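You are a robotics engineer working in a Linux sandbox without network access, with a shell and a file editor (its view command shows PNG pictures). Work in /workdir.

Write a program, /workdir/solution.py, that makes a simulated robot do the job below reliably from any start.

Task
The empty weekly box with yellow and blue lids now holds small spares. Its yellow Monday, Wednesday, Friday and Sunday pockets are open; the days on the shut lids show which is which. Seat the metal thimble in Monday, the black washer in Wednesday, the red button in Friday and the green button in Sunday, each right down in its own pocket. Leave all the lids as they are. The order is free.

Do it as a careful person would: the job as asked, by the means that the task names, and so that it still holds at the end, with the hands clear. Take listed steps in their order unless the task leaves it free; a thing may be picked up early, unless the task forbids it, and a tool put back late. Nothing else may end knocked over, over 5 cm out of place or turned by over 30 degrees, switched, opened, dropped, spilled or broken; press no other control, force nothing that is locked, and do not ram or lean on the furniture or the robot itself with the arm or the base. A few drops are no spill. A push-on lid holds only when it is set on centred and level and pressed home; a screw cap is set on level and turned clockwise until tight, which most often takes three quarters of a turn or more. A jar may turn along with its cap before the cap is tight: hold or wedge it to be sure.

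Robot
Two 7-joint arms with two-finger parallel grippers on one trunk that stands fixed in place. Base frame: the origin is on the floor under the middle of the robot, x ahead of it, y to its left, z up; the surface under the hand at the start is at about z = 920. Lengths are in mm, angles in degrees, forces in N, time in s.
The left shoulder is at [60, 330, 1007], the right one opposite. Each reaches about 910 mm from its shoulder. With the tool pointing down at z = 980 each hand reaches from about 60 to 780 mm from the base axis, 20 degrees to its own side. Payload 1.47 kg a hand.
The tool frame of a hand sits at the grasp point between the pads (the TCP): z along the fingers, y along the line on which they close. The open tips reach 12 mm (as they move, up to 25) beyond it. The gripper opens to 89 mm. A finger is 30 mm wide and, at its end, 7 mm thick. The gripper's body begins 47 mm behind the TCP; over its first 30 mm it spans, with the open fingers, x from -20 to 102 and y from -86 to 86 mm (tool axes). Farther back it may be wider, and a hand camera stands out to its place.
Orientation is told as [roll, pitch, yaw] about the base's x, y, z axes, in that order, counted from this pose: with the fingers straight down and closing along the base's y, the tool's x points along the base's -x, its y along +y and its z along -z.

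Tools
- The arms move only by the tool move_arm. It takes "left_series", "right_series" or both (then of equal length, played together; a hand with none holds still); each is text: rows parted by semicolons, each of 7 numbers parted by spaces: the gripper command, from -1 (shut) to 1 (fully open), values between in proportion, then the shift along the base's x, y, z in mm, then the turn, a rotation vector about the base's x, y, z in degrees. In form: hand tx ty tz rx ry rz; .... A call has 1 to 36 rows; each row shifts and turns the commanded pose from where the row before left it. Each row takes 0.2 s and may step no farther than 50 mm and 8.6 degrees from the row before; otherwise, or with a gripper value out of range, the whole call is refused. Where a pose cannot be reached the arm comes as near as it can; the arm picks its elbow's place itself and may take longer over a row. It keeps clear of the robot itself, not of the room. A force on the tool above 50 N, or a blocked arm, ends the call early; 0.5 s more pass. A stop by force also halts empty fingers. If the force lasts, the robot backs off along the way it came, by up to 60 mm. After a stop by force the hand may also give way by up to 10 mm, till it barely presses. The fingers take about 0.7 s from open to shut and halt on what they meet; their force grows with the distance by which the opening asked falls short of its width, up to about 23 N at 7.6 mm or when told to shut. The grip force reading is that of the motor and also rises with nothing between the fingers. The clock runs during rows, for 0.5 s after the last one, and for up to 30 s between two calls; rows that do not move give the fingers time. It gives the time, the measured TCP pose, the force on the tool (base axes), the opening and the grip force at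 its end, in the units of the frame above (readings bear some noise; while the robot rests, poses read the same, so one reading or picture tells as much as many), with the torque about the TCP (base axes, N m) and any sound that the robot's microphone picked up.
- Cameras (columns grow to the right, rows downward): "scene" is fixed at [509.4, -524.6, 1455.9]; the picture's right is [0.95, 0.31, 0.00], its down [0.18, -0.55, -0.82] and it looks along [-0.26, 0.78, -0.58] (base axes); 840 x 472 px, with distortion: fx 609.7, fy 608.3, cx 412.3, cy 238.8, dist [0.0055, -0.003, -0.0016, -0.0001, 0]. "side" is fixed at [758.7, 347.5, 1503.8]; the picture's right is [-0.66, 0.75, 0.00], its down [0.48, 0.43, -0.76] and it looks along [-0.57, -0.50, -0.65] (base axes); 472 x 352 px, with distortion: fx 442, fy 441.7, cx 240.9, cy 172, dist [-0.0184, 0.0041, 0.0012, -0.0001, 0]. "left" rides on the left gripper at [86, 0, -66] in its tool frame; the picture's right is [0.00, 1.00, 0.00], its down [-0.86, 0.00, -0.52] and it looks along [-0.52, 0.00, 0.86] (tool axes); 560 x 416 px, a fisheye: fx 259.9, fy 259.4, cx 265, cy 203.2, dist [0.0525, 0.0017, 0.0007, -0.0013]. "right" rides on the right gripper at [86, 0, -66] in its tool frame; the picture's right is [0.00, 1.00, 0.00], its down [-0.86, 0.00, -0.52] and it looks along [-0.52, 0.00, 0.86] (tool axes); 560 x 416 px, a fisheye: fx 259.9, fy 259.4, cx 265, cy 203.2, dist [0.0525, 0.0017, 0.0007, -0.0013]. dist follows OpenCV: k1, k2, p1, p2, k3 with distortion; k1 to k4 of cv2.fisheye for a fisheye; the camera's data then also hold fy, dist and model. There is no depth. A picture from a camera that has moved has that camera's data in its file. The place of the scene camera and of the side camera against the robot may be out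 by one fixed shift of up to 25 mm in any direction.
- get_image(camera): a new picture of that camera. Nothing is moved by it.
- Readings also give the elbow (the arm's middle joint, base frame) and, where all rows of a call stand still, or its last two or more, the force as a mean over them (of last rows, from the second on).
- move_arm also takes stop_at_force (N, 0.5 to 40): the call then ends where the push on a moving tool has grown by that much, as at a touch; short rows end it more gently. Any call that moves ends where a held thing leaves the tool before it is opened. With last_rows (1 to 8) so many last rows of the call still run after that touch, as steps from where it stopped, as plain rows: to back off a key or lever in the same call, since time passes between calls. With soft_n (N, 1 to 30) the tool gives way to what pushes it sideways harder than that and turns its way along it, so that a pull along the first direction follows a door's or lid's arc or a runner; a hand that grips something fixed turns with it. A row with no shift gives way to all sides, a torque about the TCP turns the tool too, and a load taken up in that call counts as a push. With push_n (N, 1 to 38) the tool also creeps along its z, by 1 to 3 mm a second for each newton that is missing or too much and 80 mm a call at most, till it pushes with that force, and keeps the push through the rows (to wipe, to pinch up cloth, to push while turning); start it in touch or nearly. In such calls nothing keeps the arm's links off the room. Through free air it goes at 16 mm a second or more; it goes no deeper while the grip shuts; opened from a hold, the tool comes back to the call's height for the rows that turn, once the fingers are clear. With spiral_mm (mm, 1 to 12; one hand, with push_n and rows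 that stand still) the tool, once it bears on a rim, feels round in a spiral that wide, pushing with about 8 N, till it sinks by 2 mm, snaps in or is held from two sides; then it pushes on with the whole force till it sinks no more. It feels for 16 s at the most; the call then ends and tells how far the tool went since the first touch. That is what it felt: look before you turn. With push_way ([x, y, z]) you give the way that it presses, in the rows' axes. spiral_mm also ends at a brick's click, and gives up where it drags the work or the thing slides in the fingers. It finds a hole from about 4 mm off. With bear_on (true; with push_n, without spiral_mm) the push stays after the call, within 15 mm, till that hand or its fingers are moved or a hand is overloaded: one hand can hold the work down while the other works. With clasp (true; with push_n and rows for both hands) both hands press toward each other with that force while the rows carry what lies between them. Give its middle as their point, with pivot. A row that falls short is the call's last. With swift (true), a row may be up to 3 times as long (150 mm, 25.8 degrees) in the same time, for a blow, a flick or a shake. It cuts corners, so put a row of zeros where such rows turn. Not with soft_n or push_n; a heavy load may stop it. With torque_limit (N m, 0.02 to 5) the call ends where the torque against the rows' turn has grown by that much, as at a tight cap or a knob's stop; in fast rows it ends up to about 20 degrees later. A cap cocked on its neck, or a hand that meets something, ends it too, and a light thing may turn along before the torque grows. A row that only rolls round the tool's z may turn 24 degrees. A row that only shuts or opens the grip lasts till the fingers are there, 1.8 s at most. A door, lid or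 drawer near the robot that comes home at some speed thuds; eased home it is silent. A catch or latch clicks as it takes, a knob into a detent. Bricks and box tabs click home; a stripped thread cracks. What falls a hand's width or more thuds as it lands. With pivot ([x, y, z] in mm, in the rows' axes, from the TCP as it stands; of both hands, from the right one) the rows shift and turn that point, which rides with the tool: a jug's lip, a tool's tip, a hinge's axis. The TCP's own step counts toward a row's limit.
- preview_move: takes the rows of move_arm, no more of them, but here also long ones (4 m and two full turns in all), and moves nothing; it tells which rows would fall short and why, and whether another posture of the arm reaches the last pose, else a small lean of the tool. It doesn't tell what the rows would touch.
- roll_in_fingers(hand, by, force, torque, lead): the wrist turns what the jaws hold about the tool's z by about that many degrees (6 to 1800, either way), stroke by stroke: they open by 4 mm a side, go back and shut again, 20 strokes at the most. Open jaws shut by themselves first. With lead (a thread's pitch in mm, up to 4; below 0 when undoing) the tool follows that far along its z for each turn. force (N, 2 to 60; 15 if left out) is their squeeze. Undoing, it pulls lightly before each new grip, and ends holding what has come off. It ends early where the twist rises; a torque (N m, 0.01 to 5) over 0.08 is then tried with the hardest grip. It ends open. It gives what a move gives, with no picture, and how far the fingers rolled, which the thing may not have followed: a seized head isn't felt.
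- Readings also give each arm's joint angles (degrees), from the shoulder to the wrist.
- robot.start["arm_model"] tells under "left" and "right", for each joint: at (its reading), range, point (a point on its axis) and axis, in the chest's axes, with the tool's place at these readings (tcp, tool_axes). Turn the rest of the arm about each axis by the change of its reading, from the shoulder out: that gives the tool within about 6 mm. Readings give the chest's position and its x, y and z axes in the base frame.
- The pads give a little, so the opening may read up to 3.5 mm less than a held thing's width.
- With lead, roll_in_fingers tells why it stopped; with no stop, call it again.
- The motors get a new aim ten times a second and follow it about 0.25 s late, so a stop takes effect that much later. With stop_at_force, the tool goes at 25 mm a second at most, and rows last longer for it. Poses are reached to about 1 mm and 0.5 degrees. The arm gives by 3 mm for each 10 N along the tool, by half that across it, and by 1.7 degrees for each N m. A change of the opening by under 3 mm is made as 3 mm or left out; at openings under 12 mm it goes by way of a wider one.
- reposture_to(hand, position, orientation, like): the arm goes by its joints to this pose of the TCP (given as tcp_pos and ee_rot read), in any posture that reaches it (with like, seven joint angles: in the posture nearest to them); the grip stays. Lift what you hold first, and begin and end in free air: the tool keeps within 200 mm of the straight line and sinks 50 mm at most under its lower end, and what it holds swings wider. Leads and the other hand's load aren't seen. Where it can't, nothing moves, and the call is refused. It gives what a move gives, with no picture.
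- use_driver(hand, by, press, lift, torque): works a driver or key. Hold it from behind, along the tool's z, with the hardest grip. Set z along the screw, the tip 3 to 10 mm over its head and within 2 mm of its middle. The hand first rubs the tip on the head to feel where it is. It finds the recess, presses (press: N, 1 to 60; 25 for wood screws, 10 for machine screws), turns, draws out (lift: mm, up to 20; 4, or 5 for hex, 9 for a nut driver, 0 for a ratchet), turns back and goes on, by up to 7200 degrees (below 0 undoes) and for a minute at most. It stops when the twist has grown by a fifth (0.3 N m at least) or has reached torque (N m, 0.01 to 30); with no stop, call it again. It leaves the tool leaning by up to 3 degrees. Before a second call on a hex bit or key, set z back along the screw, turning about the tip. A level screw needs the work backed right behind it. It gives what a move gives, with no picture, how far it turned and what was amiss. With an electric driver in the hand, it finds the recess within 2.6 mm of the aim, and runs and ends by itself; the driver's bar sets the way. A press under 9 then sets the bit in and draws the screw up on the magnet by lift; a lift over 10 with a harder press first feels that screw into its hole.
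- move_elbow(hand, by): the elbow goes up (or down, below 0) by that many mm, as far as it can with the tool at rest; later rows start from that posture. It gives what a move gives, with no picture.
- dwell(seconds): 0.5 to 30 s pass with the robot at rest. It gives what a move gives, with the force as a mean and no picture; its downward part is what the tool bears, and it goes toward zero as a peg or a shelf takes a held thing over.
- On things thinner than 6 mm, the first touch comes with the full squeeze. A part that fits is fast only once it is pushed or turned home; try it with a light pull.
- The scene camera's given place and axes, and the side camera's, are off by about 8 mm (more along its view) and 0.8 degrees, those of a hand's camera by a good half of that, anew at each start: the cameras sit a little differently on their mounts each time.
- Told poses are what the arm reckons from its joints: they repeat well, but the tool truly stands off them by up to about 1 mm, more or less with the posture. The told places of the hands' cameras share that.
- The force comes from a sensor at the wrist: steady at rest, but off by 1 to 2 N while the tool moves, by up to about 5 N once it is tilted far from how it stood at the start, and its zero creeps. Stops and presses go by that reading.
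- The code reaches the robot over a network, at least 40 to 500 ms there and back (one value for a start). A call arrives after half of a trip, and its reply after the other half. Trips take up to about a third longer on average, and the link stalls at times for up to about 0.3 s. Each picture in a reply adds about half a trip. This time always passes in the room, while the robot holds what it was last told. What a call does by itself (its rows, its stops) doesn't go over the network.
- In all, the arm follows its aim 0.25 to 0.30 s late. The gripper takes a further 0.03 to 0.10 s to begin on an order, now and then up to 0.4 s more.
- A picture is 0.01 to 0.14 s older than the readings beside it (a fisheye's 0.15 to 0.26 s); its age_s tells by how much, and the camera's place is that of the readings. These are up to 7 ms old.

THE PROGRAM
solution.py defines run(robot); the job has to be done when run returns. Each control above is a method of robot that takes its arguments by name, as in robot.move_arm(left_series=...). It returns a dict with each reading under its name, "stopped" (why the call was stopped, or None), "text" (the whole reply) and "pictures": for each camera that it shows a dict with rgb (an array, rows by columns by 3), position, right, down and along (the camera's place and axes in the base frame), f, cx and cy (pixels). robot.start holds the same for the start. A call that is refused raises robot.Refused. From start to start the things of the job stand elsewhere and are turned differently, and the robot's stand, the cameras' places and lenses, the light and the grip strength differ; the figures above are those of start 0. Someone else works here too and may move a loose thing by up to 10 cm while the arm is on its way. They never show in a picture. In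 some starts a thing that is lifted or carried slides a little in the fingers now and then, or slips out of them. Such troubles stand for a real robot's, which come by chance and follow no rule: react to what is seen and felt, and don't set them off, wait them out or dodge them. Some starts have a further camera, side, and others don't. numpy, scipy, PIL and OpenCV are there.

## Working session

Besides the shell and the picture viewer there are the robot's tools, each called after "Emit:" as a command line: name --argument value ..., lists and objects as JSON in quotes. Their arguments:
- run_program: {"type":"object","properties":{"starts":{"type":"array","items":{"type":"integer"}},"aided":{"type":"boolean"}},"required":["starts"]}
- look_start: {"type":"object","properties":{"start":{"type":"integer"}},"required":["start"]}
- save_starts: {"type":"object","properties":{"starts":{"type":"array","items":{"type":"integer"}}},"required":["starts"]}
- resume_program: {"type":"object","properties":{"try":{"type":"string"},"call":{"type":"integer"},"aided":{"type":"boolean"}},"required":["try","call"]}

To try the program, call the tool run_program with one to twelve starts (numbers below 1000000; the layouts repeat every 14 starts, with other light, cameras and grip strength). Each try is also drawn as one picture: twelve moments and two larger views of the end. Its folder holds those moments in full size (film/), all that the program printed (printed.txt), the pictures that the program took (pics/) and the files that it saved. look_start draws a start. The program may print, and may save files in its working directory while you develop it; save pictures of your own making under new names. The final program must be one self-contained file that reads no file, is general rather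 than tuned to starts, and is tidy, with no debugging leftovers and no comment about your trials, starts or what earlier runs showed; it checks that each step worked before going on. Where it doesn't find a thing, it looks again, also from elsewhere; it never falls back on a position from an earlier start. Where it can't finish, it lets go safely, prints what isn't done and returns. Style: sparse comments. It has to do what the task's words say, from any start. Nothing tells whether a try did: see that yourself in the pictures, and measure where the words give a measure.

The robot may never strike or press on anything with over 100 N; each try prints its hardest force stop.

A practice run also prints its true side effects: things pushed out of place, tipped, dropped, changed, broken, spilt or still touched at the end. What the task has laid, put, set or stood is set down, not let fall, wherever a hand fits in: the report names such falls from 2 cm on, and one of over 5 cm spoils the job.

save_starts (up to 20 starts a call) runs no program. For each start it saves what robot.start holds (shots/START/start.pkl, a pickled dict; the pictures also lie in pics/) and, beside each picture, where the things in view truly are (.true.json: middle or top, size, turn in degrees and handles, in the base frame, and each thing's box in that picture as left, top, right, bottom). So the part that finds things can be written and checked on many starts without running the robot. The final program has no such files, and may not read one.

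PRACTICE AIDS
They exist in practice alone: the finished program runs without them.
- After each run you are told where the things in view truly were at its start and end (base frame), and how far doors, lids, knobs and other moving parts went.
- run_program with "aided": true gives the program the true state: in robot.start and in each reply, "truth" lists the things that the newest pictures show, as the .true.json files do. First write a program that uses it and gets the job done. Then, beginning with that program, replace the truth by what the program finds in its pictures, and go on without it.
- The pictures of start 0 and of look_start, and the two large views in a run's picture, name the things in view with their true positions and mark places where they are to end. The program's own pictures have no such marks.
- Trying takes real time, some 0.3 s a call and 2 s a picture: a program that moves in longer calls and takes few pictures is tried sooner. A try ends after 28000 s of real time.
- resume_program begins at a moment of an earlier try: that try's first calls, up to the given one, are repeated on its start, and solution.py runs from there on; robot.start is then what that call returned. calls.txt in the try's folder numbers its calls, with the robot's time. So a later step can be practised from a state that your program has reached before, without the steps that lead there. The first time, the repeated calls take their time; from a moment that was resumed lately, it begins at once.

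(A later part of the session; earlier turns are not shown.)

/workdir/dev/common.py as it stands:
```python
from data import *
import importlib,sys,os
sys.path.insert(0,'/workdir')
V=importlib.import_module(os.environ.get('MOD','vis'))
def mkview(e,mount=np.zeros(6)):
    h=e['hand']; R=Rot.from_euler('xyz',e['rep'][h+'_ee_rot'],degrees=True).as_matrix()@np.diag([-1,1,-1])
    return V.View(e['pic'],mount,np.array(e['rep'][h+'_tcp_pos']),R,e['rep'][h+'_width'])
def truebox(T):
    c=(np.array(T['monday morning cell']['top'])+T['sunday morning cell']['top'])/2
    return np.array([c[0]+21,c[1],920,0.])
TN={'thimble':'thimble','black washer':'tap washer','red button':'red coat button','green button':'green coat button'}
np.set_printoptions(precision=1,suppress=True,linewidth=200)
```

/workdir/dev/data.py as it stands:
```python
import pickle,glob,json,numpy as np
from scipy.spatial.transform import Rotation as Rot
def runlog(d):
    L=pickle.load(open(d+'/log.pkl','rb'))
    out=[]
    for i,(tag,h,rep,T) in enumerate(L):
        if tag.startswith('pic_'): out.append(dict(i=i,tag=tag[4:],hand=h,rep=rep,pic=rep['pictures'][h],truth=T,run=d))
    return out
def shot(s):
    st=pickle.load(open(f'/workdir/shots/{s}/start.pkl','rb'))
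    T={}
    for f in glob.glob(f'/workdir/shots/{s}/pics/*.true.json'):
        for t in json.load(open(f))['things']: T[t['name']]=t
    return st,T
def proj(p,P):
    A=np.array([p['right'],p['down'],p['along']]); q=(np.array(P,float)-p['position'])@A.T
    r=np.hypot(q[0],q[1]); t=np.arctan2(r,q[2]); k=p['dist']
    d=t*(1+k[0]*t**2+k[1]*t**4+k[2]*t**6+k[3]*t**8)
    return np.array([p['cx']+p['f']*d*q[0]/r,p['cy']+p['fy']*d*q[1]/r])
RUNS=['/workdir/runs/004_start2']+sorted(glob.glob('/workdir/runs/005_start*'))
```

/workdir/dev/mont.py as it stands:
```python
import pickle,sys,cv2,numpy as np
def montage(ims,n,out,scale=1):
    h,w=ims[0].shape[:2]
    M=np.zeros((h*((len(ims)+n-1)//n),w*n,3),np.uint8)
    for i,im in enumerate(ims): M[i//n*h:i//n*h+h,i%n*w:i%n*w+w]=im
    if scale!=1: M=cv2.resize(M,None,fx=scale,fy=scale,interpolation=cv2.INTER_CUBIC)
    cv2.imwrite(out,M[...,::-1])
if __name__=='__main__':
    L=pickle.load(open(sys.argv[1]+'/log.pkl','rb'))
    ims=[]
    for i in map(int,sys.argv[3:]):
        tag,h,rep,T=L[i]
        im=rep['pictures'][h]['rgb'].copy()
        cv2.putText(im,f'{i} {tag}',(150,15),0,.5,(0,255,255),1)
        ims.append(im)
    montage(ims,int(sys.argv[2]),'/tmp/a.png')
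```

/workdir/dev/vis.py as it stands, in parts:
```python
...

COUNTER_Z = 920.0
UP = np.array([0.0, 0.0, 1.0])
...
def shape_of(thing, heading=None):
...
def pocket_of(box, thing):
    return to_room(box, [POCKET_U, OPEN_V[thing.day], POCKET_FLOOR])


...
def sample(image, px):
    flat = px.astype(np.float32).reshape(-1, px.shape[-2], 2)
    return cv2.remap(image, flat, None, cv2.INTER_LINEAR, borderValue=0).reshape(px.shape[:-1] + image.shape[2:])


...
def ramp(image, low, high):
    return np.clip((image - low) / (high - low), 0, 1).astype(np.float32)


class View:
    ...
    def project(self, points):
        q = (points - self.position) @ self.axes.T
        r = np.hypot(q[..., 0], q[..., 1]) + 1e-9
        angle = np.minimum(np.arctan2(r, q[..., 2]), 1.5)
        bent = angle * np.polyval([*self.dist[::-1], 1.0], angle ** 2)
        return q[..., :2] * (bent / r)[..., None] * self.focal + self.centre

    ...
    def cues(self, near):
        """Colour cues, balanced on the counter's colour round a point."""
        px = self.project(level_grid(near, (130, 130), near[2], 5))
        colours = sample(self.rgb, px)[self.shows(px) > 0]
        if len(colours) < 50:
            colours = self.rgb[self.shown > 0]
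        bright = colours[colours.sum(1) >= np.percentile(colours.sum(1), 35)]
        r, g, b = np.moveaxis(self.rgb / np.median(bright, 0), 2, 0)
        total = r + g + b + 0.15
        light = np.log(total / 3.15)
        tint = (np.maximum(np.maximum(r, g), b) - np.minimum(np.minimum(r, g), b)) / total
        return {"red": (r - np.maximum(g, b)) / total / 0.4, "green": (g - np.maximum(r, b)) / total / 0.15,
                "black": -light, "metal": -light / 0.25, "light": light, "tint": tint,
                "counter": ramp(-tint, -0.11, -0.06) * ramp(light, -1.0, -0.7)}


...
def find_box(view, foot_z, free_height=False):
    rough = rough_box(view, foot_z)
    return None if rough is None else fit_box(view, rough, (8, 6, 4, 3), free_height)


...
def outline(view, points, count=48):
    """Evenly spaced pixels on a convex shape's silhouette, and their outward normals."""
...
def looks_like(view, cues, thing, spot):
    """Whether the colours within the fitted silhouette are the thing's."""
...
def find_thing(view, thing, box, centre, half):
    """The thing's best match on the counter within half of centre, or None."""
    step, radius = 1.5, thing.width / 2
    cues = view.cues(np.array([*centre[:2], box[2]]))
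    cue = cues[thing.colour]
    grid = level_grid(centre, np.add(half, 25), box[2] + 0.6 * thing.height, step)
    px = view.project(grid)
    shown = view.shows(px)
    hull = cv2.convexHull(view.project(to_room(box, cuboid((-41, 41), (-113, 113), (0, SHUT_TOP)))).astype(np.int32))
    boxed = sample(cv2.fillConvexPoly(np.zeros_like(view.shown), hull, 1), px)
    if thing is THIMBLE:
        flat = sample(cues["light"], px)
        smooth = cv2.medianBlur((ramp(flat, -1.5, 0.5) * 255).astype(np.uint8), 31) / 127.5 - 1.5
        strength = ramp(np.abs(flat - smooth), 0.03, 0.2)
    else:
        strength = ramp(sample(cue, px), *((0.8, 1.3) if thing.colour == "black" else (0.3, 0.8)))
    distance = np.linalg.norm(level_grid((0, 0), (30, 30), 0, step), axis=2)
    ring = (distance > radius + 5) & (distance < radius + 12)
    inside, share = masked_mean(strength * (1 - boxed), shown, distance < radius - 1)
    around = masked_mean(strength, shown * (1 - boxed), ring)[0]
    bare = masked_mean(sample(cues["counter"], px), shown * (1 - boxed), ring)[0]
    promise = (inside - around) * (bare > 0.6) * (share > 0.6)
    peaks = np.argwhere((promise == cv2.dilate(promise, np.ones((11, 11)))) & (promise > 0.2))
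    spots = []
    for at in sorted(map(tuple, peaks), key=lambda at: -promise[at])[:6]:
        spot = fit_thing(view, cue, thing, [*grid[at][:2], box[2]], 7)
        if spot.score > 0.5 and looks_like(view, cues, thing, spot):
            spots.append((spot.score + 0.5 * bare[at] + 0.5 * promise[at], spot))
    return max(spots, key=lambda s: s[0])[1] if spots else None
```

```bash
cd /workdir/dev && cat > /tmp/lay.py <<'E'
import sys; sys.path.insert(0,'/workdir/dev')
from common import *
for s in range(14):
    st,T=shot(s); b=truebox(T)
    print(s,b[:2],'|',' '.join('%s(%d,%d)'%(n[:3],*(np.array(T[m]['centre'])[:2]-b[:2])) if m in T else n[:3]+'(?)' for n,m in TN.items()), 'L',st['left_tcp_pos'],'R',st['right_tcp_pos'],[k for k in st['pictures']], st['left_ee_rot'],st['right_ee_rot'])
print([k for k in st]); print(T['thimble']); print(T['tap washer'])
E
python3 /tmp/lay.py; cat ../runs/005_start8/out.txt | cut -c1-190 | sed -n 40,75p
```

```text
0 [490.   0.] | thi(-28,157) bla(-114,-70) red(-119,14) gre(-132,-125) L [351.2, 173.0, 1186.5] R [363.7, -144.5, 1239.0] ['scene', 'right', 'left', 'side'] [0.0, 0.0, -0.1] [0.0, 0.0, 0.0]
1 [490.  50.] | thi(-65,216) bla(-134,-38) red(-148,121) gre(-94,-81) L [336.9, 198.9, 1186.5] R [387.5, -58.1, 1220.8] ['scene', 'right', 'left', 'side'] [0.0, 0.0, 0.0] [0.0, 0.0, -0.1]
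2 [590. -50.] | thi(-152,70) bla(-143,-30) red(-112,13) gre(-139,-180) L [374.4, 115.4, 1164.1] R [351.0, -174.1, 1152.9] ['scene', 'right', 'left', 'side'] [0.0, 0.0, 0.0] [0.0, 0.0, -0.1]
3 [540. -50.] | thi(-145,94) bla(-177,-54) red(-143,31) gre(-171,-180) L [367.9, 134.6, 1185.3] R [320.3, -224.4, 1173.3] ['scene', 'right', 'left', 'side'] [0.0, 0.0, 0.1] [-0.1, 0.1, 0.0]
4 [590. -50.] | thi(-156,181) bla(-123,18) red(-159,90) gre(-23,-145) L [371.0, 125.7, 1159.9] R [364.2, -142.7, 1252.8] ['scene', 'right', 'left', 'side'] [0.0, 0.1, 0.0] [0.0, -0.1, 0.0]
5 [540. -50.] | thi(31,181) bla(-70,-28) red(-132,82) gre(-5,-143) L [374.8, 111.4, 1238.2] R [357.5, -159.8, 1151.8] ['scene', 'right', 'left', 'side'] [0.0, 0.0, 0.0] [0.0, 0.0, 0.0]
6 [540.   0.] | thi(-160,189) bla(-74,23) red(-88,104) gre(-131,-146) L [341.2, 191.2, 1255.8] R [369.2, -129.2, 1232.4] ['scene', 'right', 'left', 'side'] [0.0, 0.0, -0.2] [0.0, 0.0, 0.1]
7 [540.   0.] | thi(-135,95) bla(-151,28) red(-77,47) gre(-146,-11) L [358.0, 158.2, 1149.6] R [373.2, -117.6, 1231.8] ['scene', 'right', 'left', 'side'] [0.0, 0.0, 0.0] [0.0, 0.0, 0.0]
8 [490.   0.] | thi(-110,230) bla(-160,-44) red(-155,48) gre(-75,-105) L [362.0, 148.3, 1209.4] R [361.1, -152.3, 1253.4] ['scene', 'right', 'left', 'side'] [0.1, 0.0, -0.1] [0.0, 0.0, -0.1]
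9 [540.   0.] | thi(-178,69) bla(-148,-6) red(-87,20) gre(-129,-67) L [353.9, 166.9, 1182.9] R [357.6, -159.2, 1210.3] ['scene', 'right', 'left', 'side'] [0.0, 0.0, -0.1] [0.0, 0.0, -0.1]
10 [590.  50.] | thi(-80,105) bla(-155,-42) red(-162,30) gre(-89,-63) L [345.2, 184.9, 1163.0] R [373.2, -116.9, 1187.4] ['scene', 'right', 'left', 'side'] [0.0, 0.0, 0.0] [0.0, 0.0, 0.0]
11 [490.   0.] | thi(-131,105) bla(-71,-126) red(-143,39) gre(-26,-194) L [365.4, 140.3, 1189.2] R [334.7, -204.2, 1242.2] ['scene', 'right', 'left', 'side'] [0.0, 0.0, -0.1] [0.0, 0.0, 0.0]
12 [540.   0.] | thi(-46,184) bla(-138,-14) red(-155,91) gre(-91,-168) L [354.5, 166.5, 1151.7] R [367.4, -134.9, 1185.0] ['scene', 'right', 'left', 'side'] [0.0, 0.0, 0.0] [0.0, -0.3, 0.2]
13 [590. -50.] | thi(-143,74) bla(-81,-22) red(-133,14) gre(-13,-153) L [307.9, 88.7, 1250.1] R [326.8, -216.2, 1228.6] ['scene', 'right', 'left', 'side'] [0.0, 0.0, 0.0] [0.0, 0.0, -0.1]
['stopped', 'text', 'time_s', 'left_tcp_pos', 'left_ee_rot', 'left_force', 'left_wrist_torque', 'left_width', 'left_finger_force', 'left_joint angles', 'left_elbow', 'right_tcp_pos', 'right_ee_rot', 'right_force', 'right_wrist_torque', 'right_width', 'right_finger_force', 'right_joint angles', 'right_elbow', 'chest position', 'chest axes', 'pictures', 'arm_model']
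{'name': 'thimble', 'centre': [447.0, 24.0, 930.0], 'size': [19.0, 19.0, 21.0], 'yaw': -38.0, 'tilt': 0, 'foot_top_z': [920.0, 941.0], 'box': [221, 190, 232, 203]}
{'name': 'tap washer', 'centre': [509.0, -72.0, 922.0], 'size': [22.0, 22.0, 4.0], 'yaw': -101.0, 'tilt': 0, 'foot_top_z': [920.0, 924.0], 'box': [172, 219, 185, 228]}
go left 57.5 [449.7, 32.3, 1050.0] err [0.7 0.3 0. ] [-0.1, -0.2, 0.1] F [0.3, -0.1, -0.4] w 88.8 0.0  []
go left 60.1 [300.5, 380.2, 1149.8] err [ 0.5  0.2 -0.2] [-0.2, -0.2, 0.1] F [-0.1, -0.4, -0.5] w 88.8 0.1  []
go right 62.8 [439.1, -58.3, 1099.0] err [ 0.1  1.7 -1. ] [0.0, 0.0, -0.1] F [-0.1, -0.1, 0.3] w 88.8 0.0  []
go right 64.6 [458.3, -18.7, 1019.2] err [-0.7  1.3 -0.8] [-0.1, -0.1, 30.1] F [0.3, 0.0, 0.3] w 88.8 0.0  []
go right 68.0 [459.0, -18.9, 1018.9] err [ 0.   1.1 -1.1] [0.0, -0.2, -60.1] F [0.4, 0.3, 0.0] w 88.8 0.0  []
go right 70.6 [438.6, -18.8, 1029.3] err [-0.4  1.2 -0.7] [0.1, -19.9, 0.0] F [0.8, -0.4, 0.1] w 88.8 0.0  []
go right 72.5 [328.5, 49.4, 1019.0] err [-0.5  1.4 -1. ] [0.1, -0.1, 0.0] F [0.0, 0.4, 0.2] w 38.0 0.1  []
go right 73.9 [327.9, 49.1, 973.6] err [-1.1  1.1 -1.4] [0.1, -0.1, 0.0] F [0.3, 0.0, 0.2] w 38.0 0.1  []
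go right 75.1 [329.1, 49.0, 947.1] err [ 0.1  1.  -0.9] [0.1, -0.1, 0.0] F [0.3, 0.6, 0.2] w 38.0 0.1  []
touch right 76.9 [328.7, 49.1, 944.6] err [-0.3  1.1  0. ] [0.1, -0.1, 0.0] F [0.0, 0.2, 0.5] w 38.0 0.1 stopped in row 6 (right hand): the force on the tool changed []
go right 77.7 [328.5, 49.0, 945.6] err [-0.5  1.   0. ] [0.1, -0.1, 0.0] F [0.1, 0.2, 0.1] w 38.0 0.1  []
close right 79.0 [328.7, 49.3, 948.5] err [0. 0. 0.] [0.2, -0.2, -0.1] F [-0.8, -0.7, 4.8] w 22.8 21.3  []
lift right 79.8 [328.8, 48.3, 960.3] err [ 0.1 -1.   0. ] [0.1, -0.1, 0.0] F [0.3, 0.1, 0.2] w 4.0 0.1 stopped in row 2 (right hand): the held thing left the tool; []
lift right 80.8 [328.8, 48.4, 981.3] err [ 0.1 -0.9 -0.3] [0.2, -0.2, 0.0] F [0.3, 0.3, 0.4] w 4.0 0.1  []
carry right 82.1 [399.1, 48.4, 981.9] err [ 0.1 -0.9  0.3] [0.1, -0.1, 0.0] F [0.0, 0.0, 0.2] w 4.0 0.0  []
carry right 83.3 [398.9, -32.9, 981.6] err [-0.1 -0.9  0. ] [0.2, -0.1, 0.0] F [-0.3, 0.3, 0.2] w 4.0 0.1  []
front right 84.4 [409.1, -32.6, 969.5] err [ 0.1 -0.6 -0.1] [0.1, -0.1, -0.1] F [0.1, -0.1, 0.2] w 4.0 0.1  []
go right 85.4 [378.7, -32.7, 969.1] err [-0.3 -0.7 -0.5] [0.1, -0.2, 0.0] F [0.4, 0.1, 0.0] w 4.0 0.1  []
go right 86.6 [378.5, -33.2, 1069.6] err [-0.5 -1.2  0. ] [0.2, -0.3, 0.0] F [0.2, -0.2, 0.0] w 88.4 0.1  []
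go right 88.3 [328.2, 40.0, 1019.8] err [-0.8 -1.  -0.2] [0.1, -0.1, 0.0] F [0.3, 0.0, 0.3] w 38.0 0.1  []
go right 89.7 [328.6, 39.5, 975.3] err [-0.4 -1.5  0.3] [0.1, -0.1, -0.1] F [0.0, 0.0, 0.3] w 38.0 0.0  []
go right 91.1 [328.8, 39.8, 947.6] err [-0.2 -1.2 -0.4] [0.1, -0.1, -0.1] F [0.2, 0.0, 0.4] w 38.0 0.1  []
touch right 93.0 [328.8, 40.4, 944.4] err [-0.2 -0.6  0. ] [0.1, -0.1, -0.1] F [-0.1, -0.1, 0.9] w 38.0 0.0 stopped in row 7 (right hand): the force on the tool changed []
go right 93.9 [328.7, 40.1, 945.6] err [-0.3 -0.9  0.2] [0.1, -0.1, -0.1] F [0.3, 0.4, 0.3] w 38.0 0.0  []
close right 94.9 [328.7, 40.1, 945.7] err [-0.3 -0.9  0.3] [0.1, -0.2, -0.1] F [0.1, 0.2, 0.5] w 24.4 22.5  []
lift right 96.0 [328.5, 39.4, 960.8] err [-0.5 -1.6  0.4] [0.1, -0.1, -0.1] F [0.1, 0.6, 0.2] w 24.4 21.7  []
lift right 97.0 [329.2, 39.3, 981.7] err [ 0.2 -1.7  0.3] [0.1, -0.1, -0.1] F [0.6, 0.4, 0.2] w 24.4 21.9  []
carry right 98.2 [399.0, 39.5, 981.2] err [ 0.  -1.5 -0.2] [0.1, -0.2, 0.0] F [0.0, 0.3, 0.4] w 24.4 22.3  []
carry right 99.5 [398.5, -32.7, 981.0] err [-0.5 -0.7 -0.4] [0.1, -0.1, 0.0] F [0.4, 0.5, 0.1] w 24.4 21.4  []
front right 100.6 [409.4, -33.3, 969.6] err [ 0.4 -1.3  0.2] [0.1, -0.1, -0.1] F [0.0, 0.1, 0.2] w 24.4 21.9  []
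over right 102.2 [461.9, -32.7, 969.3] err [-0.1 -0.7 -0.1] [0.1, -0.2, -0.1] F [0.0, 0.3, 0.0] w 24.4 21.6  []
down right 103.6 [461.6, -32.8, 966.4] err [-0.4 -0.8 -0.3] [0.1, -0.1, -0.1] F [0.1, 0.4, 0.2] w 24.4 21.9  []
open right 104.7 [461.6, -32.8, 966.6] err [-0.4 -0.8 -0.1] [0.1, -0.1, -0.1] F [0.0, 0.4, 0.1] w 30.4 0.0  []
up right 105.8 [456.2, -33.7, 1021.8] err [-0.8 -1.7  0.1] [0.1, -0.2, -0.1] F [0.4, -0.2, 0.3] w 30.4 0.1  []
look right 107.0 [509.0, -33.5, 1020.4] err [ 0.  -1.5  0.4] [0.1, -0.2, -0.1] F [0.4, 0.2, 0.4] w 88.8 0.1  []
go right 108.8 [408.9, -106.1, 1020.0] err [-0.1 -1.1  0. ] [0.0, -0.1, 0.0] F [0.0, 0.1, 0.0] w 38.4 0.0  []
```

```bash
cd /workdir/dev && python3 t_th2.py
```

```text
(no output)
```

View /tmp/a.png

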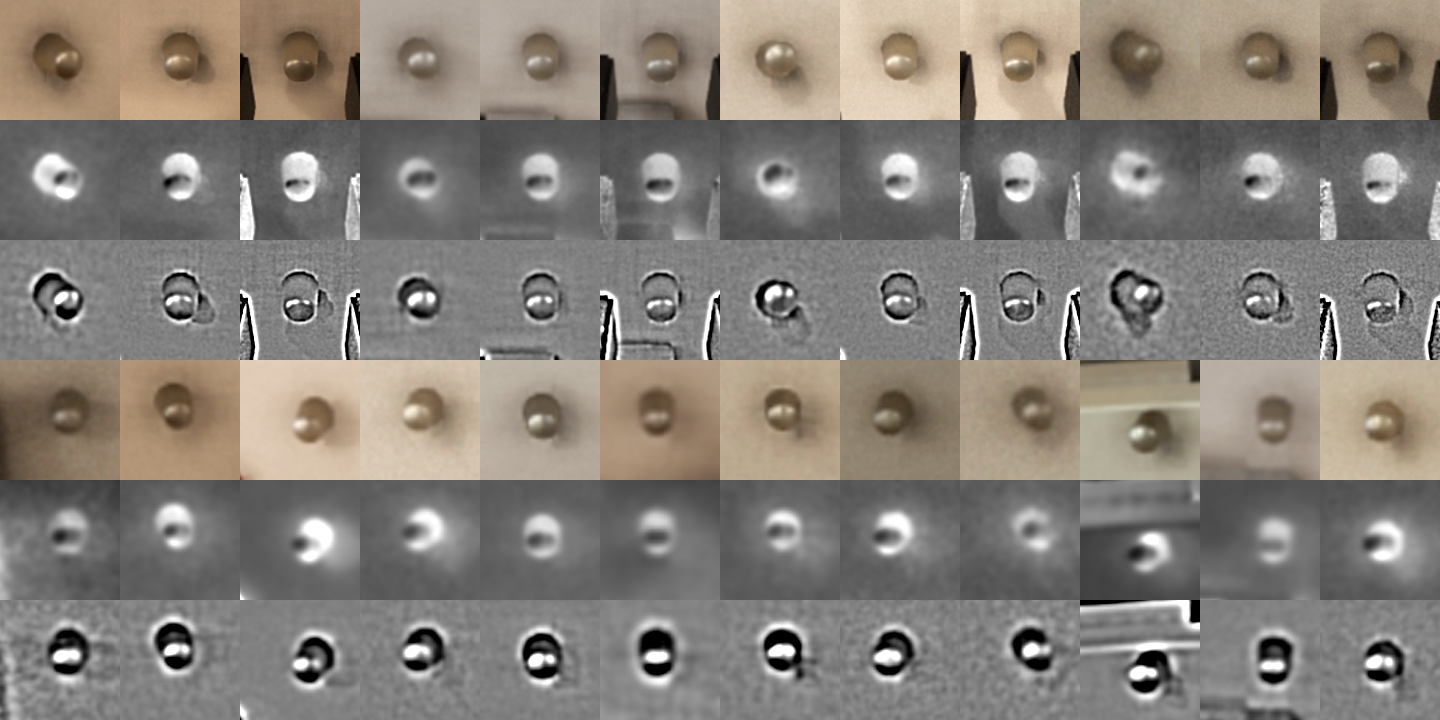

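```bash
cd /workdir/dev && python3 - <<'E'
import re
s=open('vis.py').read()
s=s.replace('''        return {"red": (r - np.maximum(g, b)) / total / 0.4, "green": (g - np.maximum(r, b)) / total / 0.15,
                "black": -light, "metal": -light / 0.25, "light": light, "tint": tint,
''','''        warmth = np.log((r + g + 0.06) / (2 * b + 0.06))
        return {"red": (r - np.maximum(g, b)) / total / 0.4, "green": (g - np.maximum(r, b)) / total / 0.15,
                "black": -light, "metal": warmth / 0.12 - light / 0.8, "light": light, "tint": tint, "warmth": warmth,
''')
s=s.replace('''        flat = sample(cues["light"], px)
        smooth = cv2.medianBlur((ramp(flat, -1.5, 0.5) * 255).astype(np.uint8), 31) / 127.5 - 1.5
        strength = ramp(np.abs(flat - smooth), 0.03, 0.2)
''','''        flat = cv2.morphologyEx(sample(cues["warmth"], px), cv2.MORPH_CLOSE, np.ones((7, 7)))
        smooth = cv2.medianBlur((ramp(flat, -0.5, 0.5) * 255).astype(np.uint8), 31) / 255 - 0.5
        strength = ramp(flat - smooth, 0.015, 0.07)
''')
s=s.replace('''        if spot.score > 0.5 and looks_like(view, cues, thing, spot):
''','''        if DBG: DBG(view, cues, thing, spot, promise[at], bare[at])
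        if spot.score > 0.5 and looks_like(view, cues, thing, spot):
''').replace("COUNTER_Z = 920.0","DBG = None\nCOUNTER_Z = 920.0")
open('vis.py','w').write(s)
E
cat > t_th3.py <<'E'
from common import *
import cv2
cal=pickle.load(open('cal.pkl','rb'))
def dbg(view,cues,thing,spot,pr,bare):
    px,_=V.outline(view,spot.point+V.shape_of(thing,spot.heading))
    px = px.mean(0) + np.linspace(0.0, 0.8, 9)[:, None, None] * (px - px.mean(0))
    ins={k:V.sample(c,px).ravel() for k,c in cues.items()}
    err=(spot.point-P)[:2]
    if spot.score>0.3: print('     ', 'OK ' if np.linalg.norm(err)<15 else 'xx ',err,'sc %.2f pr %.2f bare %.2f light %.2f tint %.2f warm %.2f sheen %.2f'%(spot.score,pr,bare,np.median(ins['light']),np.median(ins['tint']),np.median(ins['warmth']),np.percentile(ins['light'],98)-np.percentile(ins['light'],20)),spot.heading)
V.DBG=dbg
for d in RUNS[1:]:
    D=runlog(d)
    for e in D[:7]:
        if e['tag']=='cal': continue
        c=cal[d,e['hand']]; v=mkview(e,c[0]); box=c[1]
        P=np.array(e['truth']['thimble']['centre'])+(box-truebox(e['truth']))[:3]
        print(d[-7:],e['tag'])
        V.find_thing(v,V.THIMBLE,box,*((box[:2]-[50,0],(220,400)) if e['tag']=='survey' else (P[:2],(120,120))))
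for s in range(14):
    st,T=shot(s); P=np.array(T['thimble']['centre']); v=mkview(dict(hand='left',rep=st,pic=st['pictures']['left'])); box=V.find_box(v,920,True)
    if box is None: box=truebox(T)
    print(s,box-truebox(T)); P=P+(box-truebox(T))[:3]
    V.find_thing(v,V.THIMBLE,box,box[:2]-[50,0],(220,400))
E
python3 t_th3.py
```

```text
_start1 survey
      xx  [ -69.2 -253.2] sc 0.99 pr 0.98 bare 1.00 light -2.07 tint 0.05 warm 0.12 sheen 0.49 None
      OK  [-1.   1.2] sc 0.97 pr 0.97 bare 1.00 light -0.49 tint 0.04 warm 0.12 sheen 0.73 None
      xx  [ -28. -293.] sc 1.00 pr 0.96 bare 1.00 light -1.47 tint 0.27 warm 0.48 sheen 0.15 0
      xx  [-82.2 -97.2] sc 1.00 pr 0.93 bare 1.00 light -1.24 tint 0.56 warm 1.21 sheen 0.11 0
      xx  [ 185.5 -133.8] sc 0.99 pr 0.87 bare 0.82 light -1.05 tint 0.31 warm 0.91 sheen 0.66 None
      xx  [ 206. -181.] sc 0.98 pr 0.87 bare 0.87 light -0.92 tint 0.32 warm 0.95 sheen 0.45 None
_start1 above
      OK  [-0.8 -2. ] sc 0.76 pr 0.99 bare 1.00 light -0.28 tint 0.03 warm 0.05 sheen 0.91 280
      xx  [149.   13.8] sc 0.60 pr 0.82 bare 0.74 light -0.84 tint 0.21 warm 0.48 sheen 0.46 100
      xx  [ 130.8 -131.8] sc 0.77 pr 0.66 bare 0.72 light -0.74 tint 0.04 warm 0.09 sheen 0.45 80
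      xx  [157.   44.5] sc 0.65 pr 0.66 bare 0.68 light -0.83 tint 0.46 warm 1.36 sheen 0.22 320
      xx  [  95.2 -100.5] sc 0.67 pr 0.61 bare 0.87 light -0.90 tint 0.04 warm 0.12 sheen 0.48 20
      xx  [ 36.2 -98.8] sc 0.71 pr 0.43 bare 0.93 light -0.97 tint 0.06 warm 0.14 sheen 0.95 0
_start1 hover
      OK  [0.  1.2] sc 0.75 pr 0.99 bare 1.00 light -0.44 tint 0.04 warm 0.10 sheen 0.72 None
      xx  [-84.2 -92. ] sc 1.00 pr 0.94 bare 1.00 light -1.18 tint 0.52 warm 1.06 sheen 0.16 220
      xx  [-130.2 -109.5] sc 0.67 pr 0.76 bare 0.68 light -0.32 tint 0.15 warm 0.37 sheen 0.15 80
      xx  [-129.8  -86.5] sc 0.80 pr 0.66 bare 0.66 light -0.35 tint 0.16 warm 0.41 sheen 0.40 280
      xx  [-130.8   86. ] sc 0.79 pr 0.60 bare 0.97 light 0.00 tint 0.00 warm 0.00 sheen 0.78 80
      xx  [147.5  36.2] sc 0.60 pr 0.56 bare 0.63 light -0.85 tint 0.12 warm 0.29 sheen 0.49 340
_start1 low
      OK  [-0.8 -1. ] sc 0.90 pr 0.97 bare 1.00 light -0.46 tint 0.07 warm 0.20 sheen 0.55 None
      xx  [-85. -89.] sc 0.99 pr 0.94 bare 1.00 light -1.13 tint 0.49 warm 0.98 sheen 0.20 200
      xx  [ 30.8 -97.8] sc 0.62 pr 0.39 bare 0.94 light -1.07 tint 0.07 warm 0.18 sheen 1.37 260
      xx  [128.5 142.8] sc 0.33 pr 0.27 bare 1.00 light -0.43 tint 0.05 warm 0.11 sheen 0.40 240
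      xx  [17.8 46.5] sc 0.38 pr 0.21 bare 1.00 light -0.42 tint 0.03 warm 0.07 sheen 0.79 40
start10 survey
      xx  [ -10.2 -166.5] sc 0.99 pr 0.96 bare 1.00 light -1.41 tint 0.24 warm 0.31 sheen 0.10 None
      OK  [0.2 1.2] sc 0.81 pr 0.95 bare 1.00 light -0.18 tint 0.01 warm 0.03 sheen 0.57 None
      xx  [-82.  -74.5] sc 1.00 pr 0.95 bare 1.00 light -1.08 tint 0.49 warm 0.96 sheen 0.08 None
      xx  [201.  -25.5] sc 0.99 pr 0.91 bare 0.88 light -0.91 tint 0.29 warm 0.82 sheen 0.43 None
      xx  [221.  -70.5] sc 0.98 pr 0.89 bare 0.89 light -0.88 tint 0.29 warm 0.84 sheen 0.53 None
      xx  [192.5 -54.2] sc 0.96 pr 0.89 bare 0.92 light -0.91 tint 0.27 warm 0.74 sheen 0.47 None
start10 above
      OK  [-0.2 -0.5] sc 0.70 pr 0.95 bare 1.00 light -0.16 tint 0.02 warm 0.02 sheen 0.68 None
      xx  [  -8.  -157.5] sc 0.97 pr 0.51 bare 1.00 light -1.31 tint 0.20 warm 0.23 sheen 0.34 40
      xx  [ -77.5 -141. ] sc 0.96 pr 0.50 bare 0.90 light -1.68 tint 0.02 warm -0.04 sheen 1.85 200
      xx  [54.2  6.2] sc 0.43 pr 0.49 bare 0.94 light -0.82 tint 0.02 warm 0.04 sheen 0.87 100
      xx  [154.8   0. ] sc 0.70 pr 0.41 bare 0.71 light -1.29 tint 0.06 warm 0.16 sheen 0.98 40
start10 hover
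      OK  [0.5 0. ] sc 0.83 pr 0.97 bare 1.00 light -0.31 tint 0.04 warm 0.09 sheen 0.54 None
      xx  [-81.2 -70.2] sc 1.00 pr 0.97 bare 1.00 light -1.11 tint 0.53 warm 1.07 sheen 0.10 40
      xx  [60.2 21.8] sc 0.57 pr 0.75 bare 0.92 light -0.67 tint 0.07 warm 0.17 sheen 0.19 80
      xx  [-122.2  103. ] sc 0.82 pr 0.58 bare 0.61 light -1.72 tint 0.36 warm 1.13 sheen 0.56 140
      xx  [ -77.2 -140.8] sc 0.89 pr 0.56 bare 0.93 light -1.83 tint 0.01 warm -0.02 sheen 1.39 240
      xx  [141.    2.5] sc 0.72 pr 0.50 bare 0.60 light -0.50 tint 0.27 warm 0.89 sheen 0.03 None
start10 low
      xx  [-84.  -71.8] sc 0.99 pr 0.98 bare 1.00 light -1.09 tint 0.52 warm 1.05 sheen 0.14 220
      OK  [0.8 0.2] sc 0.74 pr 0.97 bare 1.00 light -0.35 tint 0.05 warm 0.13 sheen 0.48 None
      xx  [-118.8   71.8] sc 0.87 pr 0.76 bare 0.79 light -1.15 tint 0.30 warm 0.88 sheen 0.54 20
      xx  [ -16.5 -157.5] sc 0.83 pr 0.69 bare 1.00 light -1.41 tint 0.25 warm 0.34 sheen 1.24 240
      xx  [-118.8   -2.2] sc 0.80 pr 0.69 bare 0.64 light -1.18 tint 0.29 warm 0.84 sheen 1.48 None
      xx  [ -77.  -138.8] sc 0.78 pr 0.63 bare 0.91 light -1.79 tint 0.02 warm -0.04 sheen 1.44 180
_start3 survey
      xx  [ -26.2 -268.2] sc 1.00 pr 0.95 bare 0.96 light -0.94 tint 0.14 warm 0.11 sheen 0.18 200
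      xx  [  1.2 -64.2] sc 0.97 pr 0.92 bare 1.00 light -1.09 tint 0.51 warm 1.06 sheen 0.09 None
      OK  [-1.   0.2] sc 0.85 pr 0.92 bare 1.00 light -0.40 tint 0.03 warm 0.09 sheen 0.67 None
      xx  [256.8 -42.2] sc 0.98 pr 0.89 bare 0.89 light -1.00 tint 0.27 warm 0.77 sheen 0.56 None
      xx  [285.5 -58.2] sc 0.98 pr 0.89 bare 0.90 light -0.79 tint 0.29 warm 0.82 sheen 0.40 None
      xx  [265.8 -13.2] sc 0.98 pr 0.87 bare 0.87 light -0.81 tint 0.27 warm 0.77 sheen 0.39 None
_start3 above
      OK  [-0.2  1.8] sc 0.76 pr 0.95 bare 1.00 light -0.31 tint 0.03 warm 0.07 sheen 0.67 60
      xx  [  1.8 -62.8] sc 0.99 pr 0.94 bare 1.00 light -1.10 tint 0.54 warm 1.13 sheen 0.12 320
      xx  [-54.5  99.5] sc 0.79 pr 0.65 bare 0.66 light -1.23 tint 0.32 warm 0.96 sheen 0.61 280
      xx  [-56.2  14.5] sc 0.82 pr 0.61 bare 0.61 light -1.70 tint 0.26 warm 0.79 sheen 2.00 180
      xx  [-51.8  21.8] sc 0.82 pr 0.61 bare 0.61 light -1.24 tint 0.29 warm 0.85 sheen 0.49 280
      xx  [-51.8  21.8] sc 0.82 pr 0.61 bare 0.61 light -1.24 tint 0.29 warm 0.85 sheen 0.49 280
_start3 hover
      OK  [ 0.2 -0.5] sc 0.89 pr 0.96 bare 1.00 light -0.30 tint 0.04 warm 0.10 sheen 0.56 None
      xx  [ -1.8 -61.8] sc 0.96 pr 0.95 bare 1.00 light -1.06 tint 0.51 warm 1.04 sheen 0.12 None
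      xx  [ -35.5 -141.5] sc 0.91 pr 0.87 bare 0.99 light -1.92 tint 0.02 warm 0.07 sheen 1.58 240
      xx  [113.5  31.5] sc 0.73 pr 0.36 bare 0.99 light -0.58 tint 0.06 warm 0.15 sheen 0.15 80
_start3 low
      xx  [ -2.8 -58.2] sc 0.96 pr 0.97 bare 1.00 light -1.08 tint 0.53 warm 1.10 sheen 0.50 40
      OK  [-0.2 -1.5] sc 0.86 pr 0.96 bare 1.00 light -0.36 tint 0.06 warm 0.15 sheen 0.52 None
      xx  [ -32.5 -137. ] sc 0.77 pr 0.93 bare 1.00 light -1.72 tint 0.01 warm 0.02 sheen 1.76 0
      xx  [ -89.2 -135.8] sc 0.52 pr 0.67 bare 0.60 light -0.24 tint 0.12 warm 0.31 sheen 0.27 80
      xx  [-89.2  71. ] sc 0.64 pr 0.54 bare 0.61 light -1.24 tint 0.30 warm 0.87 sheen 0.84 0
      xx  [-80.5 140. ] sc 0.42 pr 0.54 bare 0.99 light -0.52 tint 0.02 warm 0.06 sheen 0.69 180
_start8 survey
      xx  [ -50.  -273.8] sc 1.00 pr 0.99 bare 1.00 light -2.09 tint 0.04 warm 0.08 sheen 0.57 None
      xx  [  34.2 -332.5] sc 0.97 pr 0.97 bare 1.00 light -1.47 tint 0.27 warm 0.47 sheen 0.41 None
      xx  [ -46.2 -183.5] sc 0.99 pr 0.93 bare 1.00 light -1.19 tint 0.56 warm 1.20 sheen 0.12 None
      OK  [-2.2 -0.5] sc 0.95 pr 0.93 bare 1.00 light -0.50 tint 0.05 warm 0.12 sheen 0.61 None
      xx  [-89.5 -21. ] sc 0.92 pr 0.88 bare 0.93 light -1.35 tint 0.33 warm 0.99 sheen 1.54 None
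      xx  [ 229.  -148.5] sc 0.96 pr 0.88 bare 0.84 light -0.98 tint 0.30 warm 0.87 sheen 0.51 None
_start8 above
      OK  [1.  1.2] sc 0.69 pr 0.95 bare 1.00 light -0.42 tint 0.04 warm 0.08 sheen 0.86 40
      xx  [  94.  -110.2] sc 0.71 pr 0.32 bare 0.89 light -1.13 tint 0.07 warm 0.19 sheen 0.67 160
_start8 hover
      OK  [-0.2 -1. ] sc 0.64 pr 0.97 bare 1.00 light -0.40 tint 0.05 warm 0.11 sheen 0.56 None
      xx  [-93.2 126.2] sc 0.46 pr 0.56 bare 1.00 light -0.43 tint 0.03 warm 0.06 sheen 0.19 180
      xx  [-90.2  72.2] sc 0.66 pr 0.53 bare 0.61 light -1.44 tint 0.32 warm 0.97 sheen 1.01 None
      xx  [  81.2 -111.8] sc 0.81 pr 0.45 bare 0.92 light -0.98 tint 0.06 warm 0.16 sheen 0.51 180
      xx  [ 117.  -111.2] sc 0.62 pr 0.24 bare 0.80 light -0.99 tint 0.05 warm 0.13 sheen 0.46 160
_start8 low
      OK  [ 0.2 -0.5] sc 0.80 pr 0.96 bare 1.00 light -0.39 tint 0.07 warm 0.17 sheen 0.50 None
      xx  [ -87.2 -122.5] sc 0.53 pr 0.87 bare 0.72 light -0.18 tint 0.06 warm 0.12 sheen 0.39 None
      xx  [-91.5  90.5] sc 0.37 pr 0.66 bare 1.00 light -0.46 tint 0.03 warm 0.06 sheen 0.23 None
      xx  [-94.   49.8] sc 0.72 pr 0.58 bare 0.61 light -1.40 tint 0.34 warm 1.06 sheen 0.57 160
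      xx  [  80.  -112.5] sc 0.76 pr 0.36 bare 0.99 light -0.95 tint 0.05 warm 0.11 sheen 0.40 180
      xx  [15.5 47.5] sc 0.46 pr 0.26 bare 1.00 light -0.42 tint 0.03 warm 0.08 sheen 1.22 40
0 [-1.1  4.6 -0.3  0.5]
      xx  [ -87.2 -223.2] sc 0.93 pr 0.97 bare 1.00 light -2.24 tint 0.07 warm 0.19 sheen 1.83 None
      xx  [-104.2 -277.5] sc 1.00 pr 0.96 bare 1.00 light -1.57 tint 0.26 warm 0.44 sheen 0.91 None
      xx  [ -94.  -142.2] sc 1.00 pr 0.93 bare 1.00 light -1.28 tint 0.56 warm 1.21 sheen 0.45 None
      xx  [145.  -73.3] sc 1.00 pr 0.90 bare 0.78 light -0.96 tint 0.24 warm 0.68 sheen 0.30 60
      xx  [ 167.2 -123.8] sc 1.00 pr 0.90 bare 0.83 light -0.83 tint 0.28 warm 0.78 sheen 0.54 None
      OK  [ 0.2 -0.5] sc 0.73 pr 0.89 bare 1.00 light -0.40 tint 0.04 warm 0.09 sheen 0.57 None
1 [-5.2 -3.6  2.4  0.3]
      xx  [ -71.5 -252.2] sc 1.00 pr 0.97 bare 1.00 light -2.22 tint 0.08 warm 0.21 sheen 1.45 None
      xx  [ -31.8 -294.2] sc 1.00 pr 0.96 bare 1.00 light -1.58 tint 0.27 warm 0.51 sheen 0.82 None
      OK  [-0.2  1. ] sc 0.95 pr 0.95 bare 1.00 light -0.45 tint 0.04 warm 0.11 sheen 0.58 None
      xx  [-86.5 -95. ] sc 1.00 pr 0.92 bare 1.00 light -1.33 tint 0.58 warm 1.31 sheen 0.10 None
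      xx  [ 183.3 -131.5] sc 1.00 pr 0.89 bare 0.78 light -1.04 tint 0.26 warm 0.73 sheen 0.43 60
      xx  [ 175.5 -162. ] sc 0.98 pr 0.87 bare 0.77 light -1.19 tint 0.28 warm 0.81 sheen 0.50 None
2 [0. 0. 0. 0.]
      xx  [  6.8 -90. ] sc 0.91 pr 0.99 bare 1.00 light -1.97 tint 0.06 warm 0.16 sheen 1.68 None
      xx  [  10.2 -233. ] sc 0.94 pr 0.93 bare 1.00 light -1.49 tint 0.23 warm 0.45 sheen 1.09 None
      xx  [ -50.5 -352. ] sc 0.42 pr 0.91 bare 1.00 light -0.01 tint 0.05 warm 0.14 sheen 0.05 None
      xx  [ 37.2 -49. ] sc 1.00 pr 0.89 bare 1.00 light -1.10 tint 0.54 warm 1.17 sheen 0.56 None
      xx  [261.5 -10.8] sc 0.92 pr 0.88 bare 0.61 light -1.24 tint 0.24 warm 0.68 sheen 0.51 None
      xx  [295.5 -34. ] sc 0.97 pr 0.84 bare 0.62 light -0.98 tint 0.27 warm 0.74 sheen 0.56 None
3 [-1.9 -0.7 -2.9  0.1]
      xx  [ -35. -145.] sc 0.96 pr 0.99 bare 1.00 light -1.94 tint 0.03 warm 0.08 sheen 1.39 None
      xx  [ -28.  -269.2] sc 0.98 pr 0.97 bare 1.00 light -1.30 tint 0.20 warm 0.29 sheen 0.92 None
      xx  [ -55.  -349.2] sc 0.49 pr 0.93 bare 0.91 light -0.07 tint 0.07 warm 0.18 sheen 0.11 None
      OK  [-4.   3.8] sc 0.88 pr 0.90 bare 1.00 light -0.51 tint 0.07 warm 0.17 sheen 0.54 200
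      xx  [ -1.5 -60.8] sc 1.00 pr 0.89 bare 1.00 light -1.13 tint 0.51 warm 1.06 sheen 0.21 None
      xx  [286.  -56.5] sc 1.00 pr 0.84 bare 0.68 light -1.28 tint 0.29 warm 0.83 sheen 0.82 None
4 [-3.  -0.4  4.7 -0.2]
      xx  [ 124.2 -321.5] sc 0.99 pr 1.00 bare 0.99 light -1.88 tint 0.25 warm 0.48 sheen 1.16 240
      xx  [  29.5 -159. ] sc 0.91 pr 0.99 bare 1.00 light -2.20 tint 0.02 warm 0.06 sheen 1.83 None
      OK  [2.2 0.8] sc 0.90 pr 0.97 bare 1.00 light -0.31 tint 0.02 warm 0.05 sheen 0.75 None
      xx  [ -5.8 -88.2] sc 1.00 pr 0.94 bare 1.00 light -1.24 tint 0.52 warm 1.06 sheen 0.20 None
      xx  [ 286.8 -138.8] sc 1.00 pr 0.87 bare 0.63 light -1.75 tint 0.20 warm 0.58 sheen 0.81 None
5 [-2.9 -1.5  0.3 -0.3]
      xx  [-104.2 -205.8] sc 0.99 pr 1.00 bare 1.00 light -2.22 tint 0.08 warm 0.21 sheen 1.68 None
      xx  [-104.2 -205.8] sc 0.99 pr 1.00 bare 1.00 light -2.22 tint 0.08 warm 0.21 sheen 1.68 None
      xx  [ -40.  -319.2] sc 0.99 pr 1.00 bare 0.91 light -1.96 tint 0.26 warm 0.59 sheen 1.10 None
      OK  [1.5 0.5] sc 0.87 pr 0.95 bare 1.00 light -0.44 tint 0.04 warm 0.10 sheen 0.46 None
      xx  [-166.2  -98.5] sc 1.00 pr 0.94 bare 1.00 light -1.29 tint 0.57 warm 1.26 sheen 0.47 None
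      xx  [ 65.  253.3] sc 0.96 pr 0.90 bare 0.66 light -0.96 tint 0.41 warm 1.10 sheen 0.40 340
6 [-1.3 -0.4 -8.4 -0.2]
      xx  [  82.5 -163.5] sc 1.00 pr 1.00 bare 1.00 light -2.33 tint 0.07 warm 0.19 sheen 1.65 None
      xx  [ 67.5 -85.2] sc 1.00 pr 0.97 bare 1.00 light -1.34 tint 0.57 warm 1.26 sheen 0.73 None
      xx  [  25.2 -329.8] sc 1.00 pr 0.97 bare 1.00 light -1.72 tint 0.27 warm 0.48 sheen 0.92 None
      xx  [ -46.5 -557.2] sc 0.96 pr 0.95 bare 0.98 light -0.15 tint 0.06 warm 0.14 sheen 0.40 None
      OK  [1.8 1. ] sc 0.85 pr 0.92 bare 1.00 light -0.27 tint 0.03 warm 0.07 sheen 0.57 None
      xx  [ 300.8 -156.8] sc 1.00 pr 0.87 bare 0.79 light -1.19 tint 0.29 warm 0.82 sheen 0.62 None
7 [-1.8 -4.3 -0.1  0.2]
      xx  [-18.2 -65. ] sc 0.99 pr 0.97 bare 1.00 light -2.40 tint 0.05 warm 0.14 sheen 1.64 None
      xx  [ 54.5 -45.5] sc 1.00 pr 0.96 bare 1.00 light -1.31 tint 0.63 warm 1.48 sheen 0.64 None
      xx  [ -13.5 -103.5] sc 1.00 pr 0.96 bare 1.00 light -1.52 tint 0.28 warm 0.48 sheen 0.55 None
      xx  [ -66.  -343.2] sc 0.35 pr 0.92 bare 0.94 light -0.02 tint 0.06 warm 0.16 sheen 0.06 None
      OK  [ 1.2 -1.5] sc 0.81 pr 0.92 bare 1.00 light -0.20 tint 0.02 warm 0.05 sheen 0.72 None
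      xx  [252.5 -10.2] sc 0.95 pr 0.86 bare 0.61 light -1.14 tint 0.28 warm 0.82 sheen 0.43 240
8 [-8.   3.4 14.7  0.2]
      xx  [  33.  -330.8] sc 1.00 pr 0.99 bare 1.00 light -1.53 tint 0.26 warm 0.42 sheen 0.92 None
      xx  [ -50. -272.] sc 0.99 pr 0.97 bare 1.00 light -2.11 tint 0.06 warm 0.17 sheen 1.36 None
      xx  [ 220. -177.] sc 0.96 pr 0.92 bare 0.90 light -1.15 tint 0.26 warm 0.73 sheen 0.52 None
      xx  [ 249.3 -195.5] sc 0.99 pr 0.92 bare 0.92 light -0.92 tint 0.28 warm 0.78 sheen 0.59 None
      OK  [0.5 0.5] sc 0.92 pr 0.91 bare 1.00 light -0.42 tint 0.03 warm 0.08 sheen 0.54 None
      xx  [ 227.3 -147. ] sc 1.00 pr 0.90 bare 0.80 light -0.98 tint 0.24 warm 0.64 sheen 0.33 60
9 [ 8.7  3.  -2.7  0.6]
      xx  [ 27.5 -73.2] sc 0.99 pr 0.98 bare 1.00 light -2.24 tint 0.03 warm 0.09 sheen 1.62 None
      xx  [ 87.8 -47. ] sc 1.00 pr 0.97 bare 1.00 light -1.29 tint 0.58 warm 1.27 sheen 0.57 None
      OK  [-3.2  2.2] sc 0.89 pr 0.96 bare 1.00 light -0.65 tint 0.06 warm 0.15 sheen 0.65 200
      xx  [  46.5 -133. ] sc 1.00 pr 0.95 bare 1.00 light -1.56 tint 0.27 warm 0.38 sheen 0.84 None
      xx  [ -20.5 -360.5] sc 0.53 pr 0.90 bare 0.83 light -0.17 tint 0.08 warm 0.20 sheen 0.06 None
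      xx  [303.2  13.8] sc 0.99 pr 0.87 bare 0.60 light -1.08 tint 0.26 warm 0.73 sheen 0.19 100
10 [ 2.6  6.6  0.6 -0.2]
      xx  [ -14.  -163.5] sc 0.95 pr 0.99 bare 1.00 light -1.46 tint 0.27 warm 0.36 sheen 1.13 None
      xx  [ -78.2 -143. ] sc 0.87 pr 0.98 bare 1.00 light -2.14 tint 0.02 warm 0.02 sheen 1.81 None
      xx  [-85.5 -73.2] sc 1.00 pr 0.97 bare 1.00 light -1.15 tint 0.52 warm 1.04 sheen 0.48 None
      OK  [-0.2  0. ] sc 0.93 pr 0.94 bare 1.00 light -0.42 tint 0.05 warm 0.11 sheen 0.43 None
      xx  [-191.  -390.2] sc 0.64 pr 0.85 bare 0.61 light -0.39 tint 0.18 warm 0.47 sheen 0.25 None
      xx  [237.5  -4.2] sc 1.00 pr 0.81 bare 0.64 light -1.02 tint 0.25 warm 0.69 sheen 0.46 None
11 [ 3.3  0.4 -2.5 -0.2]
      xx  [  56.8 -226.2] sc 0.92 pr 0.98 bare 1.00 light -2.00 tint 0.06 warm 0.16 sheen 1.74 None
      xx  [ 100.5 -292. ] sc 0.96 pr 0.92 bare 1.00 light -1.38 tint 0.24 warm 0.42 sheen 1.12 None
      xx  [250.  -21.5] sc 1.00 pr 0.90 bare 0.85 light -0.80 tint 0.22 warm 0.58 sheen 0.33 60
      xx  [241.3 -53.5] sc 0.99 pr 0.88 bare 0.88 light -0.88 tint 0.29 warm 0.82 sheen 0.44 None
      xx  [271.5 -71.8] sc 1.00 pr 0.87 bare 0.87 light -0.71 tint 0.28 warm 0.78 sheen 0.49 None
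      xx  [-13.8 -65.8] sc 1.00 pr 0.87 bare 0.99 light -1.17 tint 0.54 warm 1.18 sheen 0.11 None
12 [ 6.4 -2.7 -8.8 -0.2]
      xx  [ -95.  -193.8] sc 0.95 pr 0.99 bare 1.00 light -2.09 tint 0.03 warm 0.09 sheen 1.60 None
      xx  [ -52.  -346.8] sc 1.00 pr 0.98 bare 1.00 light -1.68 tint 0.25 warm 0.43 sheen 0.88 220
      OK  [2.2 0.8] sc 0.89 pr 0.93 bare 1.00 light -0.47 tint 0.04 warm 0.11 sheen 0.49 None
      xx  [-112.2  -91.2] sc 1.00 pr 0.90 bare 1.00 light -1.25 tint 0.53 warm 1.11 sheen 0.26 None
      xx  [-154.2 -429. ] sc 0.53 pr 0.86 bare 0.91 light -0.10 tint 0.08 warm 0.19 sheen 0.06 80
      xx  [ 176.5 -142. ] sc 1.00 pr 0.83 bare 0.63 light -1.77 tint 0.28 warm 0.84 sheen 0.73 None
13 [-8.2 -5.4  6.2  0. ]
      xx  [ 56.5 -93.2] sc 0.96 pr 1.00 bare 1.00 light -2.22 tint 0.09 warm 0.23 sheen 2.02 None
      xx  [158.8 350.8] sc 1.00 pr 1.00 bare 1.00 light -2.35 tint 0.11 warm 0.25 sheen 1.28 None
      xx  [ 121.8 -220.2] sc 1.00 pr 0.99 bare 0.86 light -1.95 tint 0.26 warm 0.62 sheen 1.16 60
      OK  [0.8 1.5] sc 0.91 pr 0.95 bare 1.00 light -0.42 tint 0.04 warm 0.10 sheen 0.46 None
      xx  [  5.5 -57.8] sc 1.00 pr 0.92 bare 1.00 light -1.20 tint 0.57 warm 1.21 sheen 0.61 None
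      xx  [-115.5 -109.8] sc 0.74 pr 0.85 bare 0.78 light -0.43 tint 0.12 warm 0.28 sheen 0.09 None
```

```bash
cd /workdir/dev && python3 - <<'E'
s=open('vis.py').read()
s=s.replace('''        flat = cv2.morphologyEx(sample(cues["warmth"], px), cv2.MORPH_CLOSE, np.ones((7, 7)))
        smooth = cv2.medianBlur((ramp(flat, -0.5, 0.5) * 255).astype(np.uint8), 31) / 255 - 0.5
        strength = ramp(flat - smooth, 0.015, 0.07)
''','''        flat = cv2.morphologyEx(sample(cues["warmth"], px), cv2.MORPH_CLOSE, np.ones((7, 7)))
        smooth = cv2.medianBlur((ramp(flat, -0.5, 0.5) * 255).astype(np.uint8), 31) / 255 - 0.5
        grey = ramp(-sample(cues["tint"], px), -0.17, -0.12) * ramp(sample(cues["light"], px), -1.2, -0.9)
        strength = ramp(flat - smooth, 0.015, 0.07) * grey
''')
open('vis.py','w').write(s)
E
cat > t_pk.py <<'E'
from common import *
from mont import montage
import cv2
cal=pickle.load(open('cal.pkl','rb'))
def crop(v,rgb,P,mm,S=170,gain=1):
    u=v.project(P); half=mm*260/np.linalg.norm(P-v.position); k=S/2/half
    M=np.array([[k,0,S/2-k*u[0]],[0,k,S/2-k*u[1]]])
    return (255*(cv2.warpAffine(rgb,M,(S,S),flags=cv2.INTER_CUBIC)/255.)**gain).astype(np.uint8)
out=[]
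for d in RUNS[1:]:
    D=runlog(d); C=[e for e in D if e['tag']=='check']; F=[e for e in D if e['tag']=='front' and e['rep'][e['hand']+'_width']>10]
    for e,th in zip(C,V.THINGS):
        c=cal[d,e['hand']]; v=mkview(e,c[0]); out.append(crop(v,e['pic']['rgb'],V.pocket_of(c[1],th),38,gain=.7))
    for e,th in zip(F,V.THINGS):
        c=cal[d,e['hand']]; v=mkview(e,c[0]); out.append(crop(v,e['pic']['rgb'],v.tcp+[6,0,-22],28,gain=.7))
montage(out,8,'/tmp/a.png')
E
python3 t_pk.py
```

```text
(no output)
```

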